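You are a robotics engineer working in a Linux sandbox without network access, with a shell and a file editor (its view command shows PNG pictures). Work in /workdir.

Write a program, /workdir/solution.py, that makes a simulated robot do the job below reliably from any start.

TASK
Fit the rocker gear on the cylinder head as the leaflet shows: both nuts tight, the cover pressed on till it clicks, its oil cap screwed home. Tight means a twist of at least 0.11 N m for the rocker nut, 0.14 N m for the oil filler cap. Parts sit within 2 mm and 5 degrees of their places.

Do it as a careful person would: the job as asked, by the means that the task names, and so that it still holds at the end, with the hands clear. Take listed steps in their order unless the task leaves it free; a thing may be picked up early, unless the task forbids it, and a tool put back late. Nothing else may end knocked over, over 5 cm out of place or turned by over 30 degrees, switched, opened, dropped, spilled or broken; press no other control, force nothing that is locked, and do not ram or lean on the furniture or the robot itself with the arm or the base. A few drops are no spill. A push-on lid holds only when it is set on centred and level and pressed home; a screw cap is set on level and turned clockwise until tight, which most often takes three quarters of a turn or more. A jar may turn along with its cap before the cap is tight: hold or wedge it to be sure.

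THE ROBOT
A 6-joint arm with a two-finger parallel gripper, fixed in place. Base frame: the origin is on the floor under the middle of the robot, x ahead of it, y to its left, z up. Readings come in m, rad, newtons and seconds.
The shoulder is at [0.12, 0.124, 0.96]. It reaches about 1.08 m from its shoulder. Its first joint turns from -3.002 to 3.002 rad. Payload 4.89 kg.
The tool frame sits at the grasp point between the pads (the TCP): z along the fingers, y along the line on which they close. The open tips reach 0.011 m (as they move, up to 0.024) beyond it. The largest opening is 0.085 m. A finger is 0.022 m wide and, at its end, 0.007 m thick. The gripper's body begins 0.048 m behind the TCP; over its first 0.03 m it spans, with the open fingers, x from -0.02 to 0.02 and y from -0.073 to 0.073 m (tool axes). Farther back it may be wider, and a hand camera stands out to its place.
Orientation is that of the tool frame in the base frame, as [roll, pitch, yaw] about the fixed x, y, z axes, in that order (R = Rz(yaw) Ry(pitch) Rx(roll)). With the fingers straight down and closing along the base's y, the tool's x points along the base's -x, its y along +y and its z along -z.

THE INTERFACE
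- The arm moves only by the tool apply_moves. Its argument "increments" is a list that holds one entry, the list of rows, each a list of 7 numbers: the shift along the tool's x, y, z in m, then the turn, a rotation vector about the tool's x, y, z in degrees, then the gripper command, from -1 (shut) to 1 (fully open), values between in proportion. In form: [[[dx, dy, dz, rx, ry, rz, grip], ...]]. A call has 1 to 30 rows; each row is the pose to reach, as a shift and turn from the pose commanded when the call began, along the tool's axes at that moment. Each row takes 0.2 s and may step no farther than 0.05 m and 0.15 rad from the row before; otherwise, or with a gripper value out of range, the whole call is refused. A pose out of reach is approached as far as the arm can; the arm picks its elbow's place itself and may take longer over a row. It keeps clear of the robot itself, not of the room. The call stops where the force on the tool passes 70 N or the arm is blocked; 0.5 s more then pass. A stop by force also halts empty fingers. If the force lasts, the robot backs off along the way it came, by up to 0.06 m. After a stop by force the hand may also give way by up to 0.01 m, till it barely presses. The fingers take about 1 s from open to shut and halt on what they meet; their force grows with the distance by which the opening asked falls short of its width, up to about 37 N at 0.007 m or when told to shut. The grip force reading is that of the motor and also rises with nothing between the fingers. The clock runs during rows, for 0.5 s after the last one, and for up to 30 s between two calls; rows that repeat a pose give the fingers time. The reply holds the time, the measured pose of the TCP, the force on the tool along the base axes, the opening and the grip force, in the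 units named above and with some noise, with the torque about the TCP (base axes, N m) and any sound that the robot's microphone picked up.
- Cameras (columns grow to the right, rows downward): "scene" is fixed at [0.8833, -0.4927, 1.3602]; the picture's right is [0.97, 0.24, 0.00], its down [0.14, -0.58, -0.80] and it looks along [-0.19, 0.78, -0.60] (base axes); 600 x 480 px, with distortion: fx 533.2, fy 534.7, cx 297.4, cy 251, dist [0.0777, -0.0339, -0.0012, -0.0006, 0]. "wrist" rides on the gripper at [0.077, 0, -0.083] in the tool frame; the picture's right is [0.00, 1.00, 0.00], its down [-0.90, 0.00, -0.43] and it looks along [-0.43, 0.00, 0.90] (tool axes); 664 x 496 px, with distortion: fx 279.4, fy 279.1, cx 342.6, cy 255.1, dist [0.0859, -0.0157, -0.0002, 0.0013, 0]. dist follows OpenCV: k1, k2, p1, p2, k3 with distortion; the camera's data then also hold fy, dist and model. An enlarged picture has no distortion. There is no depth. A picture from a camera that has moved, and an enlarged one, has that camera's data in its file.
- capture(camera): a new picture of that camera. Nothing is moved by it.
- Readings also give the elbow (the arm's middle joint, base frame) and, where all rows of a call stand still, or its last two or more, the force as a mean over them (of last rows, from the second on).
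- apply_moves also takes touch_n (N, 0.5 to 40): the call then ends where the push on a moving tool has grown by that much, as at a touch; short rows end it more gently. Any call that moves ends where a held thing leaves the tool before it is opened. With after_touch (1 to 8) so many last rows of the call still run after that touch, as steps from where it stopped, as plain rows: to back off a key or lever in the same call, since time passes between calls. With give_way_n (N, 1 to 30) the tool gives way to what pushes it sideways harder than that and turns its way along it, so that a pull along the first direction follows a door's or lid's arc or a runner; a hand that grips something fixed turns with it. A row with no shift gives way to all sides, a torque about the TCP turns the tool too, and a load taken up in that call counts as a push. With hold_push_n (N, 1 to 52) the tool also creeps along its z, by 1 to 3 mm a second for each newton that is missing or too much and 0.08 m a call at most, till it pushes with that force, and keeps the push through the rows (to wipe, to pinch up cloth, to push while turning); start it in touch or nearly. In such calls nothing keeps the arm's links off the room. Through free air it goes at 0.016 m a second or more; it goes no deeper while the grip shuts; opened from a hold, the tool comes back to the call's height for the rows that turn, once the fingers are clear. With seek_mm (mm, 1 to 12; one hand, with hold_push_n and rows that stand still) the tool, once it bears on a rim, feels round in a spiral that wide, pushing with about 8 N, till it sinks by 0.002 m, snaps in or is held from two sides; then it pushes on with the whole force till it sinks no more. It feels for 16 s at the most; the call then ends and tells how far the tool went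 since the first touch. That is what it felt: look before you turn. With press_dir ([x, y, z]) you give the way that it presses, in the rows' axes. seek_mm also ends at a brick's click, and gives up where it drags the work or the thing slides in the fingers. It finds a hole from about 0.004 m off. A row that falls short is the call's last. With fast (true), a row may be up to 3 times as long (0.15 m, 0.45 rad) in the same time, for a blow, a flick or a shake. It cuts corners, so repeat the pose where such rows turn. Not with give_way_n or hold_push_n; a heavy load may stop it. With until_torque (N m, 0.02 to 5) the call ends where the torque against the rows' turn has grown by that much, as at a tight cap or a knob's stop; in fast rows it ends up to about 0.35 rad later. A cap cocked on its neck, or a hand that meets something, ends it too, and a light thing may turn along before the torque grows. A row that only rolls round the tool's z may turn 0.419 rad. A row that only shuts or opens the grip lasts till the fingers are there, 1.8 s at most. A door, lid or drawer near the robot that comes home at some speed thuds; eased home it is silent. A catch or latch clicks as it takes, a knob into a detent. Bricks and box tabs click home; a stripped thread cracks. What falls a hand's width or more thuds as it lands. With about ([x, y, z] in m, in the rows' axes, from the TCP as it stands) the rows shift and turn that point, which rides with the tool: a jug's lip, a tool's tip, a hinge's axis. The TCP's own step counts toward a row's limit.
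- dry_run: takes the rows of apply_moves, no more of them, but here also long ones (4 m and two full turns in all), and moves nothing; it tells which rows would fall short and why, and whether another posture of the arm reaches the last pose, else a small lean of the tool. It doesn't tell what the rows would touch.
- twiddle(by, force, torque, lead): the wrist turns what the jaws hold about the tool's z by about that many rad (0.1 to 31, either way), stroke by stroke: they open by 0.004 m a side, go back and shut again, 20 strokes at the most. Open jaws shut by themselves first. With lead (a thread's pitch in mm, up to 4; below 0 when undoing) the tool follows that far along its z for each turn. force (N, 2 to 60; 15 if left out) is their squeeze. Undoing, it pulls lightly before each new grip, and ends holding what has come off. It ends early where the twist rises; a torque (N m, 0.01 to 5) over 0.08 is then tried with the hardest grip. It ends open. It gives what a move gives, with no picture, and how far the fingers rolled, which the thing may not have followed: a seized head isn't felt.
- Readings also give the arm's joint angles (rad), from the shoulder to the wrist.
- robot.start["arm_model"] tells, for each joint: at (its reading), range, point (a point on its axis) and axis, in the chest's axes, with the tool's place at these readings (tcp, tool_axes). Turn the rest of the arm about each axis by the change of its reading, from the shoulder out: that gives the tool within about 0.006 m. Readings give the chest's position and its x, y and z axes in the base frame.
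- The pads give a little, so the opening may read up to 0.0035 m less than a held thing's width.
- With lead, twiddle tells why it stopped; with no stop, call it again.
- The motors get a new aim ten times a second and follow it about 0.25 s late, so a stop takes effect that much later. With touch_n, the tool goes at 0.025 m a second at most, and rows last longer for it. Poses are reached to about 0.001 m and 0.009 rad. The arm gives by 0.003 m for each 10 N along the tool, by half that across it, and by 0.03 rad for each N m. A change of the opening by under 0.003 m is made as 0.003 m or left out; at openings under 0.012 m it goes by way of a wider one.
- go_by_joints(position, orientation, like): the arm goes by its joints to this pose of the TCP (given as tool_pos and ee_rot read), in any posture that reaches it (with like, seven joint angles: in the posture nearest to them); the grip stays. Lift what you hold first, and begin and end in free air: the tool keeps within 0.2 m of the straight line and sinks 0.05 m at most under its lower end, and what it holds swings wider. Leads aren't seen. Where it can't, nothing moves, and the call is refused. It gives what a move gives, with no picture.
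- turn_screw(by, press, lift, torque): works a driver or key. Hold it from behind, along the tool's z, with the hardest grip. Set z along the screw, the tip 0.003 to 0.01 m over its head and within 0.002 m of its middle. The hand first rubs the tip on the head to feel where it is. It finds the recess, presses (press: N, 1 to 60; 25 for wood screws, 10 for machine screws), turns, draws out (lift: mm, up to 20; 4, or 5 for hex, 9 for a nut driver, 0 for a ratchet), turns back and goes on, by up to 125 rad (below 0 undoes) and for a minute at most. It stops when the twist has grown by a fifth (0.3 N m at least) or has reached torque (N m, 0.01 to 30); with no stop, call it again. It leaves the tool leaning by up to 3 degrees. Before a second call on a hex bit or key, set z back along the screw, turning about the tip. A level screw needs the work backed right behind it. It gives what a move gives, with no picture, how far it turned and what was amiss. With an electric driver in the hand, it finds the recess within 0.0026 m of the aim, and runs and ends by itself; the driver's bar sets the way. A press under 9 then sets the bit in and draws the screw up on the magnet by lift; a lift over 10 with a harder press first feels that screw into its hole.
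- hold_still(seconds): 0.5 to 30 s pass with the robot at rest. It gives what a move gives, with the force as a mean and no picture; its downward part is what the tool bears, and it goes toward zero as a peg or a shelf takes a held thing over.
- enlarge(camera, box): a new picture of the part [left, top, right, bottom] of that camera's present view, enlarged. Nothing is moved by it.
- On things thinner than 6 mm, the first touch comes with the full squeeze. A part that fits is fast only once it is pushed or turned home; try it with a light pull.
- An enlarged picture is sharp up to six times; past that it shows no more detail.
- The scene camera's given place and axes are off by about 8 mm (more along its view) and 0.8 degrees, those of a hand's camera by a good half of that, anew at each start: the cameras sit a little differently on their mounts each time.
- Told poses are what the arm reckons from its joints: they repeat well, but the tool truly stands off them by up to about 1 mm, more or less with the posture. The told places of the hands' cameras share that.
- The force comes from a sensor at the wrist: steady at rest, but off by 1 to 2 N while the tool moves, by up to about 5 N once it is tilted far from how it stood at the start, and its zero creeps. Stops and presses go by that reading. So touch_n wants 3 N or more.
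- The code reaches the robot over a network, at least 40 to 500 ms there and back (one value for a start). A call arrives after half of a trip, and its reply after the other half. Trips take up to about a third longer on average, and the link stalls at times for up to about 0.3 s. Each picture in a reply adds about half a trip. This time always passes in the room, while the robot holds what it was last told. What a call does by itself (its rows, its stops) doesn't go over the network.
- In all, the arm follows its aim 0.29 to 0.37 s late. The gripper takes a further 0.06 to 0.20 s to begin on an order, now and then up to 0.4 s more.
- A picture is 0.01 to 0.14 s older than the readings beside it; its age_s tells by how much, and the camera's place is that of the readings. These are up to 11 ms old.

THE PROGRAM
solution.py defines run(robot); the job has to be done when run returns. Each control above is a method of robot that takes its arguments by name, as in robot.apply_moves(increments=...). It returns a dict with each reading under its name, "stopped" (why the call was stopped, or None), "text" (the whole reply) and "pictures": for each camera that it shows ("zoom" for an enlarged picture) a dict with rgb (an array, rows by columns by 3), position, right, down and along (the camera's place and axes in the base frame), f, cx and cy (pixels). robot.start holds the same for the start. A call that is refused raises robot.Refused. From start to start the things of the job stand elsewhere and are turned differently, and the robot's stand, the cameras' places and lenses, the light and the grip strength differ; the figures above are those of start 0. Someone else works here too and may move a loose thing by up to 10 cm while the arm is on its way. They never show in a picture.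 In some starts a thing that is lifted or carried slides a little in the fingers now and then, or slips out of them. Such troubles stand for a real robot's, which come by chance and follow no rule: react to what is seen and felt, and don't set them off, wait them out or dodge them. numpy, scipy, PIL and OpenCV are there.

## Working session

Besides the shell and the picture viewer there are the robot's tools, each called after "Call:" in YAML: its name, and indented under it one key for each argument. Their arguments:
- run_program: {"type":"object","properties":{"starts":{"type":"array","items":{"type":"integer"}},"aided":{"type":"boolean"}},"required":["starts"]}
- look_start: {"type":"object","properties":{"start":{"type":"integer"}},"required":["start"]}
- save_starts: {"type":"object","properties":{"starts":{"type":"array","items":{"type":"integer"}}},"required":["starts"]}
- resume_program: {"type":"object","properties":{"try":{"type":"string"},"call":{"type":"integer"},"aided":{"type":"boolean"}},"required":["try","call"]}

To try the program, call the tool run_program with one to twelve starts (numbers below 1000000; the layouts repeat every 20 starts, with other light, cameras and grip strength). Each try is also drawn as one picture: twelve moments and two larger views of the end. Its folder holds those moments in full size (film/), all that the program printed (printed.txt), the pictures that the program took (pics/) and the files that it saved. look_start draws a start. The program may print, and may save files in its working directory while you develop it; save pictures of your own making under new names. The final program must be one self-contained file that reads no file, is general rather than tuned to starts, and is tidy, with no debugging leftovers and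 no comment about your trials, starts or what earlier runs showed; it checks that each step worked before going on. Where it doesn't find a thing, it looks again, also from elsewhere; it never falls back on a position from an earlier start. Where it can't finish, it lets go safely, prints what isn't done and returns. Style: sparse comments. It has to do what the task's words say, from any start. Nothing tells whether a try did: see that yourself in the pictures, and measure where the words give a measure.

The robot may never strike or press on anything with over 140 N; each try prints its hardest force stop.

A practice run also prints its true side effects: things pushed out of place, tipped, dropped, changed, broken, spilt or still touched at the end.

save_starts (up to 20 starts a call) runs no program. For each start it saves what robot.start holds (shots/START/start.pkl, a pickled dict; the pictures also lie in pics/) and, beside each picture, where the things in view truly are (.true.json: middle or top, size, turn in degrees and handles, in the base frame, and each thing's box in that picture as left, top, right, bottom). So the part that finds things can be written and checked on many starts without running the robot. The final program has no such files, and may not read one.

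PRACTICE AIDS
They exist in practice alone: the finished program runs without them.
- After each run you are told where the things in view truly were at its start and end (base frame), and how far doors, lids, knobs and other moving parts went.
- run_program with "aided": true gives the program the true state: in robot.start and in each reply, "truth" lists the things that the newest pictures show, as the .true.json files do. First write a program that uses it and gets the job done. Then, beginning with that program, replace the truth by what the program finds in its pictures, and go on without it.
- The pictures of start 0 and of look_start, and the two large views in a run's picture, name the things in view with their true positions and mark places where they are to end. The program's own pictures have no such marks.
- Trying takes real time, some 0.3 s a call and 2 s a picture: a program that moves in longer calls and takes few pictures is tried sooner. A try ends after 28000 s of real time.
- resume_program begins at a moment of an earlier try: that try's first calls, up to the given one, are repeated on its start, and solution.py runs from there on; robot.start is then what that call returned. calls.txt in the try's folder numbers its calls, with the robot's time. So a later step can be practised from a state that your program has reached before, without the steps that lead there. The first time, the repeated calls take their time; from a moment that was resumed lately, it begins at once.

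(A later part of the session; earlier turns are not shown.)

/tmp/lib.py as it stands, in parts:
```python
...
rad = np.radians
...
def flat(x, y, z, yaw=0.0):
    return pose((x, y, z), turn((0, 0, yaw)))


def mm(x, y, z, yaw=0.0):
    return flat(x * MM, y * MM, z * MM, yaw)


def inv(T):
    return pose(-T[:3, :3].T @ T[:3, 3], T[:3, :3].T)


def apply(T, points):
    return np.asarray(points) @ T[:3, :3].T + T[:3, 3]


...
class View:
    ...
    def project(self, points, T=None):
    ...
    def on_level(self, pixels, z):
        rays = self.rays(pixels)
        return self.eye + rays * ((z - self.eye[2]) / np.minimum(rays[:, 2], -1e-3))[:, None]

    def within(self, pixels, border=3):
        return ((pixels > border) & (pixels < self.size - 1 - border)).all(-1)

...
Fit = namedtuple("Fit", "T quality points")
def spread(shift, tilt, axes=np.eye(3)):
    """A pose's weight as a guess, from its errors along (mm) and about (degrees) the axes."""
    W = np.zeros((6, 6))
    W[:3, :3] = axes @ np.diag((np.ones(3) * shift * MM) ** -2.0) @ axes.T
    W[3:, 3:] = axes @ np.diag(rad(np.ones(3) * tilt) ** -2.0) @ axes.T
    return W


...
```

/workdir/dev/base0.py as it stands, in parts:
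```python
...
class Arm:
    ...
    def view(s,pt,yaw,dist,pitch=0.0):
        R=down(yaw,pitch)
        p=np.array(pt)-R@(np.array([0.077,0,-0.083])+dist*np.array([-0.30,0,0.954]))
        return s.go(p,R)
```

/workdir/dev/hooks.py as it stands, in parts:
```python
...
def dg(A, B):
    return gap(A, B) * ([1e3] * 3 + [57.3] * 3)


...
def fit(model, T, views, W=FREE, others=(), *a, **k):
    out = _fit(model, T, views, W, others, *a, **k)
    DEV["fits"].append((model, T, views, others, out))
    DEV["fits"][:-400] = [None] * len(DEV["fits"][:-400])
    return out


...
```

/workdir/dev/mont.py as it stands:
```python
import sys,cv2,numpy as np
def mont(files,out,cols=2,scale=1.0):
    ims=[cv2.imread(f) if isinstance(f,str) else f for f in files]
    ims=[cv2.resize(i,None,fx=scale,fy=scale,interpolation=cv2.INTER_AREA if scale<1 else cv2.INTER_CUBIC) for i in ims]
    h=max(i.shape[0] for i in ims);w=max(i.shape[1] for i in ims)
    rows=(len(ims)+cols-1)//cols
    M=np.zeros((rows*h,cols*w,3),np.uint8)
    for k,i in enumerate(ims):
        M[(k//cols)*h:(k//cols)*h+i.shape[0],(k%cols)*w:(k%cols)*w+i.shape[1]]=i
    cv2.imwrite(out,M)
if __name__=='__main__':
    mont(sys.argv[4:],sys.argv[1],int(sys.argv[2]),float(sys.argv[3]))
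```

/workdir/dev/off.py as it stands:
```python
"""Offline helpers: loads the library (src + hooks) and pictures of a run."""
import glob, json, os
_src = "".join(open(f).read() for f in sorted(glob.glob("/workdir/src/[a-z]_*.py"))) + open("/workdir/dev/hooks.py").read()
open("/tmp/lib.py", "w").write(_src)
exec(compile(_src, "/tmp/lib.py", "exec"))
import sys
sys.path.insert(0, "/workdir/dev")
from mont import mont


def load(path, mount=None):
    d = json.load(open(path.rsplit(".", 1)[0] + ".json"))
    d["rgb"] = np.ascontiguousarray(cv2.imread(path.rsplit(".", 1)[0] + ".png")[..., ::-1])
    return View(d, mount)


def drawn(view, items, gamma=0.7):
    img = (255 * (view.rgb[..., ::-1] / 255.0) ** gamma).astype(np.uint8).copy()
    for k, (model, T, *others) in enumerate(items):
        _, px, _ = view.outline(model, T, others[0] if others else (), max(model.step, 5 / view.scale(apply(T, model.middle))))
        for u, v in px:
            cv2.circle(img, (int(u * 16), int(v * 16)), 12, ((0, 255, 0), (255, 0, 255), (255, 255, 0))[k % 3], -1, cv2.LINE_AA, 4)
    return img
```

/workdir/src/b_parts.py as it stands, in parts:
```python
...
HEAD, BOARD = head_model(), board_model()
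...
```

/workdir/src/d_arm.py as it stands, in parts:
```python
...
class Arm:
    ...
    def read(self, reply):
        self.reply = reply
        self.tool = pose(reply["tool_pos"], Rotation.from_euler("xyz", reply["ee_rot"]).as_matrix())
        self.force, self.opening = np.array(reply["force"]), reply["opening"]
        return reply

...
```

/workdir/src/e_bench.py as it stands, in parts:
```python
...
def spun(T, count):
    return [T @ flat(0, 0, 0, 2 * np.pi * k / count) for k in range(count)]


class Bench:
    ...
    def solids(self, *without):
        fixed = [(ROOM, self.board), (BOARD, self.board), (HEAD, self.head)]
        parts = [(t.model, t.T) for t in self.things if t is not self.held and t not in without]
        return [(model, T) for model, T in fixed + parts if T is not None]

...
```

```bash
cd /workdir
cat > src/g_find.py <<'E'


# ---------------------------------------------------------------- finding

def top_view(view, frame, half, step):
    """The picture's logarithm on a level plane, where that shows, and the plane's points."""
    x, y = np.meshgrid(*(np.arange(-h, h + step / 2, step) for h in half))
    points = apply(frame, np.stack([x, y, 0 * x], -1))
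    pixels = view.project(points)
    logs = np.log(cv2.GaussianBlur(view.rgb.astype(np.float32), (0, 0), 0.8) + 8)
    shown = view.within(pixels) & ((points - view.eye) @ view.T[:3, 2] > 0.05)
    return cv2.remap(logs, pixels.astype(np.float32), None, cv2.INTER_LINEAR), shown, points


def wooden(logs):
    return (logs[..., 0] - logs[..., 2] > 0.27) & (np.abs(logs[..., 0] - logs[..., 1] - 0.15) < 0.17) & (logs[..., 1] > 3.7)


def find_board(view, base):
    """The board's pose, from the oblong of its size that holds the most wood, and how well it fits."""
    wood = wooden(np.log(cv2.GaussianBlur(view.rgb.astype(np.float32), (0, 0), 1) + 8)).astype(np.uint8)
    pixel = np.unravel_index(cv2.distanceTransform(cv2.medianBlur(wood, 15), cv2.DIST_L2, 3).argmax(), wood.shape)[::-1]
    size, best = BOARD.solids[0].most[:2] * 2 / 0.008, (-np.inf, None)
    for z in np.arange(0.55, min(0.95, view.eye[2] - 0.15), 0.02):
        centre = view.on_level([pixel], z)[0]
        logs, shown, _ = top_view(view, flat(*centre), (0.8, 0.8), 0.008)
        votes = np.where(wooden(logs), 1, -1).astype(np.float32) * shown
        for yaw in range(0, 180, 3):
            turned = cv2.warpAffine(votes, cv2.getRotationMatrix2D((100, 100), yaw, 1), votes.shape)
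            inner, middle, outer = (cv2.boxFilter(turned, -1, tuple(int(s) // 2 * 2 + 1 for s in size + grow),
                                                  normalize=False, borderType=0) for grow in (-8, 0, 8))
            score = (2 * middle - outer - 0.8 * inner) / (8 * size.sum() + 0.2 * size.prod())
            row, column = np.unravel_index(score.argmax(), score.shape)
            if score.max() > best[0]:
                best = score.max(), flat(*centre, rad(yaw)) @ flat((column - 100) * 0.008, (row - 100) * 0.008, 0)
    if best[1] is None:
        return Fit(None, 0, 0)
    return max((fit(BOARD, T, [view], spread(20, (1, 1, 3)), reaches=(12, 9, 6, 4, 3, 3)) for T in spun(best[1], 2)),
               key=lambda f: f.quality + 0.1 * np.sign(f.T[:3, 1] @ (f.T[:3, 3] - base)))


class Finder(Lookout):
    pass
E
cat > /tmp/t.py <<'E'
exec(open('/workdir/dev/off.py').read())
ims=[]
for s in range(20):
    v=load(f'shots/{s}/pics/000_scene.png')
    th=json.load(open(f'shots/{s}/pics/000_scene.true.json'))['things']
    t=[t for t in th if t['name']=='pushrod guide plate'][0]
    B=flat(*t['centre'][:2],0.742,rad(t['yaw']))@inv(mm(-165,-105,10))
    t0=time.time()
    r=find_board(v,np.array([0.06,0,0.96]))
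    print(s,dg(B,r.T),'%.2f %d %.1fs'%(r.quality,r.points,time.time()-t0))
    ims.append(drawn(v,[(BOARD,r.T)]))
mont(ims,'/tmp/a.png',5,0.6)
E
python3 /tmp/t.py
```

```text
0 [  2.43 -19.85   0.53  -0.28  -0.23   0.43] 0.66 517 1.4s
1 [-7.51 -9.11 34.72 -0.79  0.26  0.02] 0.56 517 1.3s
2 [-4.58  2.29  3.    1.06 -1.42 -0.04] 0.66 517 1.3s
3 [  9.95 -14.61  14.51   0.29  -0.34  -0.22] 0.61 517 1.2s
4 [ 9.89 -8.85 17.18 -0.08  0.03 -0.13] 0.59 517 1.2s
5 [-1.94  1.6   6.02  2.05 -1.54 -0.26] 0.65 517 1.2s
6 [  26.71  128.89 -160.35   -0.53    0.71    0.7 ] 0.40 512 1.3s
7 [-7.61  1.04 28.66 -1.65  0.38 -0.16] 0.61 516 1.2s
8 [ 18.22 -19.63  18.66  -0.    -0.28  -0.36] 0.71 517 1.2s
9 [ -7.01 -22.13  17.53   1.33  -1.37  -0.02] 0.61 517 1.2s
10 [-2.92 -5.82 18.93 -1.34 -0.87  0.06] 0.58 517 1.2s
11 [-10.88 -11.53  -8.97  -0.24   0.35   0.62] 0.82 517 1.3s
12 [-2.43 -3.34  6.14 -0.13  0.37  0.12] 0.81 454 1.2s
13 [ 8.78 -3.51 -7.49 -0.53 -2.79  0.15] 0.68 506 1.3s
14 [-18.17   8.31 -19.24   0.    -0.97   0.19] 0.59 504 1.4s
15 [-15.58  -9.07  16.59  -0.62  -0.8   -0.95] 0.64 486 1.3s
16 [ 20.59 225.38 157.87   0.24   0.78  -0.2 ] 0.54 300 1.1s
17 [ -1.98 -12.49  38.72  -1.15   0.29   0.24] 0.56 517 1.0s
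18 [-32.83  -4.    -8.01  -0.45   1.     1.38] 0.85 517 1.3s
19 [-8.71  1.69 11.19  0.47  0.87  0.72] 0.70 495 1.3s
```

```bash
cd /workdir; wc -l src/*.py dev/*.py; cat dev/build.sh
```

```text
  226 src/a_geom.py
  161 src/b_parts.py
  232 src/c_view.py
  164 src/d_arm.py
  140 src/e_bench.py
  128 src/f_look.py
   43 src/g_find.py
  110 src/h_job.py
   41 dev/base0.py
   52 dev/dims.py
  200 dev/hooks.py
    9 dev/lay.py
   12 dev/mont.py
   23 dev/off.py
    5 dev/show.py
   40 dev/t1.py
   58 dev/t2.py
   39 dev/t_servo.py
 1683 total
#!/bin/bash
# usage: dev/build.sh [extra dev files...]
cd /workdir; cat src/[a-z]_*.py "$@" > solution.py; python3 -m py_compile solution.py && wc -l solution.py
```

```bash
cd /workdir; cat src/a_geom.py src/b_parts.py
```

```text
"""Fits the rocker gear on the cylinder head: guide plate, pushrods, rocker arms, pivot balls,
nuts, gasket, cover and oil cap. Parts are found by fitting edge models to the pictures."""
from collections import namedtuple
from functools import lru_cache

import cv2
import numpy as np
from scipy.optimize import least_squares
from scipy.spatial.transform import Rotation

MM = 1e-3
UP = np.array([0.0, 0.0, 1.0])
rad = np.radians
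norm = np.linalg.norm


# ---------------------------------------------------------------- poses

def unit(v):
    return v / max(norm(v), 1e-12)


def turn(v):
    return cv2.Rodrigues(np.asarray(v, float))[0]


def turn_of(R):
    return Rotation.from_matrix(R).as_rotvec()


def pose(p=(0, 0, 0), R=None):
    T = np.eye(4)
    T[:3, 3] = p
    if R is not None:
        T[:3, :3] = R
    return T


def flat(x, y, z, yaw=0.0):
    return pose((x, y, z), turn((0, 0, yaw)))


def mm(x, y, z, yaw=0.0):
    return flat(x * MM, y * MM, z * MM, yaw)


def inv(T):
    return pose(-T[:3, :3].T @ T[:3, 3], T[:3, :3].T)


def apply(T, points):
    return np.asarray(points) @ T[:3, :3].T + T[:3, 3]


def moved(T, shift):
    return pose(T[:3, 3] + shift, T[:3, :3])


def nudged(T, x):
    """T shifted by x[:3] and turned about its own origin by x[3:], both in the outer axes."""
    return pose(T[:3, 3] + x[:3], turn(x[3:6]) @ T[:3, :3])


def gap(A, B):
    return np.r_[B[:3, 3] - A[:3, 3], turn_of(B[:3, :3] @ A[:3, :3].T)]


def yaw_of(T):
    return np.arctan2(T[1, 0] - T[0, 1], T[0, 0] + T[1, 1])


def tilt_of(T):
    return np.arccos(np.clip(T[2, 2], -1, 1))


def angle(a, b):
    return np.arctan2(norm(np.cross(a, b)), a @ b)


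def wrap(a, period=2 * np.pi):
    return (a + period / 2) % period - period / 2


def swing(a, b):
    """The least turn that takes direction a to direction b."""
    axis = np.cross(a, b)
    if norm(axis) < 1e-9 and a @ b < 0:
        axis = np.cross(a, (0.6, 0.64, 0.48))
    return turn(unit(axis) * angle(a, b))


# ---------------------------------------------------------------- solids (drawn in mm)

def disc(r, x=0, y=0, n=32):
    a = np.arange(n) * 2 * np.pi / n
    r = r * (1 + (np.pi / n) ** 2 / 3)
    return np.c_[x + r * np.cos(a), y + r * np.sin(a)]


def oblong(w, h, r=0, x=0, y=0):
    a = np.linspace(0, np.pi / 2, 6 if r else 1)
    return np.vstack([np.c_[x + sx * (w / 2 - r) + r * np.cos(a + k * np.pi / 2),
                            y + sy * (h / 2 - r) + r * np.sin(a + k * np.pi / 2)]
                      for k, (sx, sy) in enumerate(((1, 1), (-1, 1), (-1, -1), (1, -1)))])


def hexagon(flats, x=0, y=0):
    a = np.arange(6) * np.pi / 3
    return np.c_[x + flats / 3 ** 0.5 * np.cos(a), y + flats / 3 ** 0.5 * np.sin(a)]


class Solid:
    """A convex outline drawn out from z0 to z1. `show` names the edges that pictures show:
    t top, b bottom, s sides."""

    def __init__(self, outline, z0, z1, show="ts", top=None, holes=(), frame=None):
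        top = outline if top is None else top
        frame = np.eye(4) if frame is None else frame
        self.low = apply(frame, np.c_[outline, np.full(len(outline), z0)] * MM)
        self.high = apply(frame, np.c_[top, np.full(len(top), z1)] * MM)
        side = np.cross(np.roll(self.low, -1, 0) - self.low, self.high - self.low)
        self.side = side / norm(side, axis=1)[:, None]
        axis = frame[:3, 2]
        self.normals = np.vstack([self.side, axis, -axis])
        self.offsets = np.r_[(self.side * self.low).sum(1), axis @ self.high[0], -axis @ self.low[0]]
        corners = np.r_[self.low, self.high]
        self.least, self.most = corners.min(0), corners.max(0)
        self.middle, self.radius = (self.least + self.most) / 2, norm(self.most - self.least) / 2
        self.show, self.holes = show, list(holes)

    def span(self, points, rays, grow):
        room = self.offsets + grow - points @ self.normals.T
        rate = rays @ self.normals.T
        t = room / np.where(np.abs(rate) < 1e-12, 1e-12, rate)
        return np.where(rate < 0, t, -np.inf).max(1), np.where(rate >= 0, t, np.inf).min(1)

    def blocks(self, points, rays, grow):
        hit = np.zeros(len(points), bool)
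        d = self.middle - points
        along = np.clip((d * rays).sum(1) / (rays * rays).sum(1), 0, 1)
        near = np.flatnonzero(norm(d - along[:, None] * rays, axis=1) < self.radius + grow)
        if len(near):
            t0, t1 = self.span(points[near], rays[near], grow)
            t0, t1 = np.maximum(t0, 0), np.minimum(t1, 1)
            inside = t0 < t1
            for hole in self.holes:
                h0, h1 = hole.span(points[near], rays[near], abs(grow))
                inside &= ~((h0 <= t0) & (h1 >= t1))
            hit[near] = inside
        return hit

    def distance(self, points):
        d = (points @ self.normals.T - self.offsets).max(1)
        for hole in self.holes:
            d = np.maximum(d, -(points @ hole.normals[:-2].T - hole.offsets[:-2]).max(1))
        return d

    def skin(self, step):
        """Points all over the surface, about step apart."""
        def between(a, b):
            return np.linspace(a, b, int(np.ceil(norm(b - a, axis=-1).max() / step)) + 1)

        rings = np.r_[between(self.low, self.high),
                      between(self.low, self.low * 0 + self.low.mean(0)),
                      between(self.high, self.high * 0 + self.high.mean(0))]
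        points = between(rings, np.roll(rings, 1, 1)).reshape(-1, 3)
        points = points[np.unique(np.round(points / step * 1.5), axis=0, return_index=True)[1]]
        points = np.r_[points, self.low, self.high]
        return points[self.distance(points) < 1e-5]


class Model:
    def __init__(self, *solids, step=1.0, halo=-0.15):
        self.solids, self.step, self.halo = solids, step * MM, halo * MM
        edges = []
        for solid in solids:
            for s in [solid] + solid.holes:
                none = np.zeros((len(s.low), 6))
                for key, ring in (("t", s.high), ("b", s.low)):
                    if key in s.show:
                        edges.append(np.c_[ring, np.roll(ring, -1, 0), none])
                if "s" in s.show:
                    edges.append(np.c_[s.low, s.high, s.side, np.roll(s.side, 1, 0)])
        edges = np.vstack(edges) if edges else np.zeros((0, 12))
        self.a, self.b, self.n1, self.n2 = np.split(edges, 4, axis=1)
        self.sharp = (self.n1 * self.n2).sum(1) < 0.8
        self.length = norm(self.b - self.a, axis=1)
        self.corners = np.vstack([np.vstack([s.low, s.high]) for s in solids])
        self.middle = (self.corners.min(0) + self.corners.max(0)) / 2
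        self.radius = norm(self.corners - self.middle, axis=1).max()

    def hides(self, points, eye, grow=-0.15 * MM):
        hidden = np.zeros(len(points), bool)
        for solid in self.solids:
            rest = np.flatnonzero(~hidden)
            hidden[rest] = solid.blocks(points[rest], eye - points[rest], grow)
        return hidden

    def distance(self, points, far):
        """Each point's distance from the model, or far where it is more than that."""
        d = np.full(len(points), far)
        for solid in self.solids:
            near = ((points > solid.least - far) & (points < solid.most + far)).all(1)
            if near.any():
                d[near] = np.minimum(d[near], solid.distance(points[near]))
        return d

    @lru_cache(None)
    def skin(self, step=4.0):
        return np.vstack([solid.skin(step * MM) for solid in self.solids])

    def edge_points(self, eye, step=None):
        """Points on the edges that are seen from eye, and the edges' directions there."""
        ray = eye - self.a
        drawn = np.flatnonzero(self.sharp | ((ray * self.n1).sum(1) * (ray * self.n2).sum(1) < 0))
        ends = np.cumsum(self.length[drawn])
        step = step or self.step
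        at = np.arange(step / 2, ends[-1], step)
        k = np.searchsorted(ends, at)
        edge = drawn[k]
        share = 1 - (ends[k] - at) / self.length[edge]
        way = self.b[edge] - self.a[edge]
        points = self.a[edge] + share[:, None] * way
        seen = ~self.hides(points, eye)
        self.picked = edge[seen], share[seen]
        return points[seen], (way / self.length[edge, None])[seen]


# ---------------------------------------------------------------- the things and the hand

SIDEWAYS = pose(R=np.array([[0, 0, 1], [1, 0, 0], [0, 1, 0.0]]))
STUD_TOP, RIM_TOP, BOARD_THICKNESS = 116, 71, 12


def head_model():
    solids = [Solid(oblong(160, 132, 8), 0, 8, "t"), Solid(oblong(112, 98, 10), 8, 60, "t"),
              Solid(oblong(92, 78, 7), 60, RIM_TOP, "tb", holes=[Solid(oblong(86, 72, 4), 60, RIM_TOP, "t")]),
              Solid(oblong(12, 40, 0, 0, -65), 26, 40, "")]
    for x in (-22, 22):
        solids += [Solid(disc(3.8, x, 3), 66, STUD_TOP - 1, "s"),
                   Solid(disc(3.8, x, 3), STUD_TOP - 1, STUD_TOP, "t", top=disc(2.8, x, 3)),
                   Solid(disc(7.4, x, 3), 60, 65.8, "t"),
                   Solid(disc(11, x, -21), 85, 87.5, "t"), Solid(disc(10, x, -21, 12), 60, 85, ""),
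                   Solid(disc(3.1, x, -21), 87.5, 94, "t"), Solid(disc(4, x, 23), 59, 60.01, "t"),
                   Solid(oblong(11.7, 4.6, 0, x, 30.6), 60, 65.7, "t")]
    return Model(*solids, step=2)


def board_model():
    solids = [Solid(oblong(730, 340), -BOARD_THICKNESS, 0, "t"), Solid(oblong(730, 10, 0, 0, 165), 0, 18, "t")]
    solids += [Solid(oblong(28, 28, 2, x, -105), 0, 30, "t") for x in (-300, -245)]
    solids += [Solid(disc(7, x, -20, 12), 0, 8, "") for x in (150, 210)]
    solids += [Solid(oblong(8, 44, 0, -165 + x, -105), 0, 10, "") for x in (-11, 11)]
    solids += [Solid(oblong(8, 109, 0, -225 + x, 45), 0, 10, "") for x in (-28, 28)]
    return Model(*solids, step=6)


def arm_model():
    wall = np.array([(-28.8, 2.8), (25, 2.8), (25, 12.8), (11.2, 16.5), (-8.5, 16.5), (-28.8, 7.5)])
    return Model(Solid(oblong(16.7, 54, 0, 0, -2), 2.8, 5.05, "t", holes=[Solid(disc(4.35), 2.8, 5.05, "tb")]),
                 Solid(wall, 8.37, 10, "tb", frame=SIDEWAYS), Solid(wall, -10, -8.37, "tb", frame=SIDEWAYS),
                 Solid(oblong(16.7, 2.1, 0, 0, 23.95), 5.05, 12.5, "t"),
                 Solid(disc(5.2, 0, 18), 5.05, 9, "tb", top=disc(2, 0, 18)),
                 Solid(oblong(16, 10, 0, 0, 20), 0, 2.8, ""), Solid(oblong(16, 10, 0, 0, -24), 0, 2.8, ""), step=0.8)


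def cover_model():
    return Model(Solid(oblong(111, 97, 14), 0, 2, "t"), Solid(oblong(97, 83, 7), 2, 64, "bs"),
                 Solid(oblong(97, 83, 7), 64, 66.8, "s", top=oblong(94.7, 80.7, 6)),
                 Solid(oblong(94.7, 80.7, 6), 66.8, 68, "s", top=oblong(89, 75, 3)),
                 Solid(disc(14.9), 68, 83, "sb"),
                 Solid(disc(14.9), 83, 84, "t", top=disc(14.1), holes=[Solid(disc(11.6), 83, 84, "t")]),
                 *[Solid(oblong(66, 3, 0, 0, y), 68, 69, "t") for y in (-27, 27)], step=1.5)


HEAD, BOARD = head_model(), board_model()
ROOM = Model(Solid(oblong(3000, 3000), -200, -BOARD_THICKNESS, ""),
             Solid(oblong(900, 300, 0, 0, 338), -BOARD_THICKNESS, 270, "", top=oblong(900, 300, 0, 0, 535)))
PLATE = Model(Solid(oblong(64, 38, 5), 0, 3, "tb",
                    holes=[Solid(disc(4.25, x, y), 0, 3, "tb") for x in (-22, 22) for y in (-10, 10)]),
              Solid(oblong(3.8, 29.7, 1), 3, 18, "bs"),
              Solid(oblong(3.8, 29.7, 1), 18, 19, "t", top=oblong(1.8, 27.7, 0.3)))
ROD = Model(Solid(disc(2.9), 0, 0.6, "b", top=disc(3.47)), Solid(disc(3.47), 0.6, 79.4, "s"),
            Solid(disc(3.47), 79.4, 80, "t", top=disc(2.9)), step=0.7)
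ARM = arm_model()
BALL = Model(Solid(disc(7.5), 3, 10, "ts", holes=[Solid(disc(4.25), 3, 10, "t")]),
             Solid(disc(5.5), 0, 3, "", top=disc(7.5)), step=0.5)
NUT = Model(Solid(hexagon(16), 3, 19, "tsb", holes=[Solid(disc(4.3), 0, 19, "t")]),
            Solid(disc(6.9), 0, 3, "bs", holes=[Solid(disc(4.3), 0, 19, "b")]), step=0.6)
GASKET = Model(Solid(oblong(111.3, 97.3, 14), 0, 3, "tb", holes=[Solid(oblong(93.2, 79.2, 5), 0, 3, "tb")]), step=2)
COVER = cover_model()
CAP = Model(Solid(disc(19.2), 0, 16, "sb"), Solid(disc(19.2), 16, 16.8, "t", top=disc(17.9)))


def tip_of(opening):
    """How far the fingertips reach beyond the TCP."""
    return (np.sqrt(57.15 ** 2 - (opening / MM / 2 - 5.3) ** 2) - 32.9) * MM


@lru_cache(None)
def hand_model(opening_mm):
    o, t = opening_mm / 2, tip_of(opening_mm * MM) / MM
    solids = []
    for s in (-1, 1):
        def strip(width, y0, y1):
            return oblong(width, y1 - y0, 0, 0, s * (y0 + y1) / 2)

        solids += [Solid(strip(22, o, o + 6.5), t - 37, t, ""), Solid(strip(15, o + 6.5, o + 13), t - 37, t - 6, ""),
                   Solid(strip(28, o, o + 13), t - 50, t - 37, ""),
                   Solid(strip(15, o + 13, o + 26), t - 43, t - 37, "", top=strip(15, o + 13, o + 16)),
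                   Solid(strip(28, 42, 63 + o / 4), -72 - o / 3, t - 43, "", top=strip(28, o + 13, o + 27)),
                   Solid(strip(38, 6, 20), -78, t - 50, "", top=strip(30, o, o + 13))]
    solids += [Solid(oblong(42, 82), -80, -47, "", top=oblong(40, 46)), Solid(disc(40, n=12), -260, -80, ""),
               Solid(oblong(26, 34, 0, -41, 0), -120, -79, "")]
    return Model(*solids, halo=1.0)


@lru_cache(None)
def hand_skin(opening_mm):
    camera = Solid(oblong(34, 28, 0, 83, 0), -112, -77), Solid(oblong(40, 14, 0, 55, 0), -122, -98)
    return np.vstack([s.skin(4 * MM if s.radius < 25 * MM else 9 * MM if s.radius < 80 * MM else 25 * MM)
                      for s in hand_model(opening_mm).solids + camera])


Grasp = namedtuple("Grasp", "tool width square cost")


def grasps(point, lines, width, depths, cost=0.0, leans=range(-170, 181, 10), sides=(0,)):
    """Tool poses in a part's frame. The pads close on point along each line (a heading in degrees,
    or a direction), lean about it, reach depth beyond the point and stand to one side of it."""
    found = []
    for line in lines:
        across = np.array([np.cos(rad(line)), np.sin(rad(line)), 0] if np.isscalar(line) else line, float)
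        straight = -UP if abs(across[2]) < 0.9 else np.array([0.0, 1.0, 0.0])
        for lean in leans:
            along = turn(across * rad(lean)) @ straight
            axes = np.c_[np.cross(across, along), across, along]
            for k, depth in enumerate(depths):
                for side in sides:
                    place = np.array(point) * MM + axes @ (side * MM, 0, depth * MM - tip_of(width * MM))
                    found.append(Grasp(pose(place, axes), width * MM, along[2] < -0.9999 and not side,
                                       cost + 0.3 * k + 0.05 * abs(side) + min(abs(lean), 50) / 60))
    return found


class Kind:
    """turns: how often the part repeats about its axis, 0 if it is round. rests: the turns (degrees)
    that lay it on a side or upside down."""

    def __init__(self, name, model, turns, grips, rests=(), screwed=False):
        self.name, self.model, self.turns, self.grasps, self.screwed = name, model, turns, grips, screwed
        self.rests = [turn(rad(r)) for r in ((0, 0, 0),) + tuple(rests)]
        self.tools = np.array([g.tool for g in grips])
        self.costs = np.array([g.cost for g in grips])


ALL_ROUND, ENDWAYS = range(0, 360, 15), [(0, 0, 1), (0, 0, -1)]
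ON_SIDE, UPSIDE_DOWN = (90, 0, 0), (180, 0, 0)
LEANING = [a for a in range(-170, 181, 10) if a]
GUIDE_PLATE = Kind("guide plate", PLATE, 2, [g for y in (-8, -5, 5, 8) for g in
                                             grasps((0, y, 13), (0, 180), 3.8, (5, 2), abs(y) / 30)])
PUSHROD = Kind("pushrod", ROD, 0, grasps((0, 0, 72), ALL_ROUND, 7, (4, 2)), [ON_SIDE])
ROCKER_ARM = Kind("rocker arm", ARM, 1, [g for y in (0, -7, 7, -14, 14)
                                         for g in grasps((0, y, 10), (0, 180), 20, (5, 2, 0), abs(y) / 20)])
PIVOT_BALL = Kind("pivot ball", BALL, 0, grasps((0, 0, 7), ALL_ROUND, 15, (2.5,)))
ROCKER_NUT = Kind("rocker nut", NUT, 6, grasps((0, 0, 12), range(30, 360, 60), 16, (5, 2, 0))
                  + grasps((0, 0, 12), range(0, 360, 60), 18.4, (3, 1, -1), 1.0, LEANING, (-3, 0, 3))
                  + grasps((0, 0, 9.5), ENDWAYS, 19, (4, 0, -3), 1.0, range(0, 360, 15), (-6, 0, 6)),
                  [ON_SIDE, UPSIDE_DOWN], screwed=True)
CORK_GASKET = Kind("gasket", GASKET, 2, [g for y in (-44.1, 44.1)
                                         for g in grasps((0, y, 1.5), (90, 270), 9, (1.5,), 0, [0])])
ROCKER_COVER = Kind("rocker cover", COVER, 2, grasps((0, 0, 78), ALL_ROUND, 29.8, (6, 4, 2), 0, range(-40, 41, 5)))
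OIL_CAP = Kind("oil cap", CAP, 0, grasps((0, 0, 10), ALL_ROUND, 38.6, (5, 2, 0)), [UPSIDE_DOWN], screwed=True)

# entry: the height over the seat at which the part meets the head; release: where it is let go
Step = namedtuple("Step", "kind seat entry release")
STEPS = [Step(GUIDE_PLATE, mm(0, 13, 66), 50 * MM, 0),
         *[Step(PUSHROD, mm(x, 23, 14), 55 * MM, 0) for x in (-22, 22)],
         *[Step(ROCKER_ARM, mm(x, 3, 91.2), 22 * MM, 0) for x in (-22, 22)],
         *[Step(PIVOT_BALL, mm(x, 3, 96.2), 19.8 * MM, 10 * MM) for x in (-22, 22)],
         *[Step(ROCKER_NUT, mm(x, 3, 106.2), 9.8 * MM, 0) for x in (-22, 22)],
         Step(CORK_GASKET, mm(0, 0, 60), 11 * MM, 13 * MM),
         Step(ROCKER_COVER, mm(0, 0, 63), 8 * MM, 0),
         Step(OIL_CAP, mm(0, 0, 133), 14 * MM, 0)]
ON_STANDS = [(GUIDE_PLATE, mm(-165, -105, 10)), (CORK_GASKET, mm(-225, 45, 10)),
             (PUSHROD, mm(-300, -105, 0)), (PUSHROD, mm(-245, -105, 0)),
             (PIVOT_BALL, mm(150, -20, 8)), (PIVOT_BALL, mm(210, -20, 8))]
```

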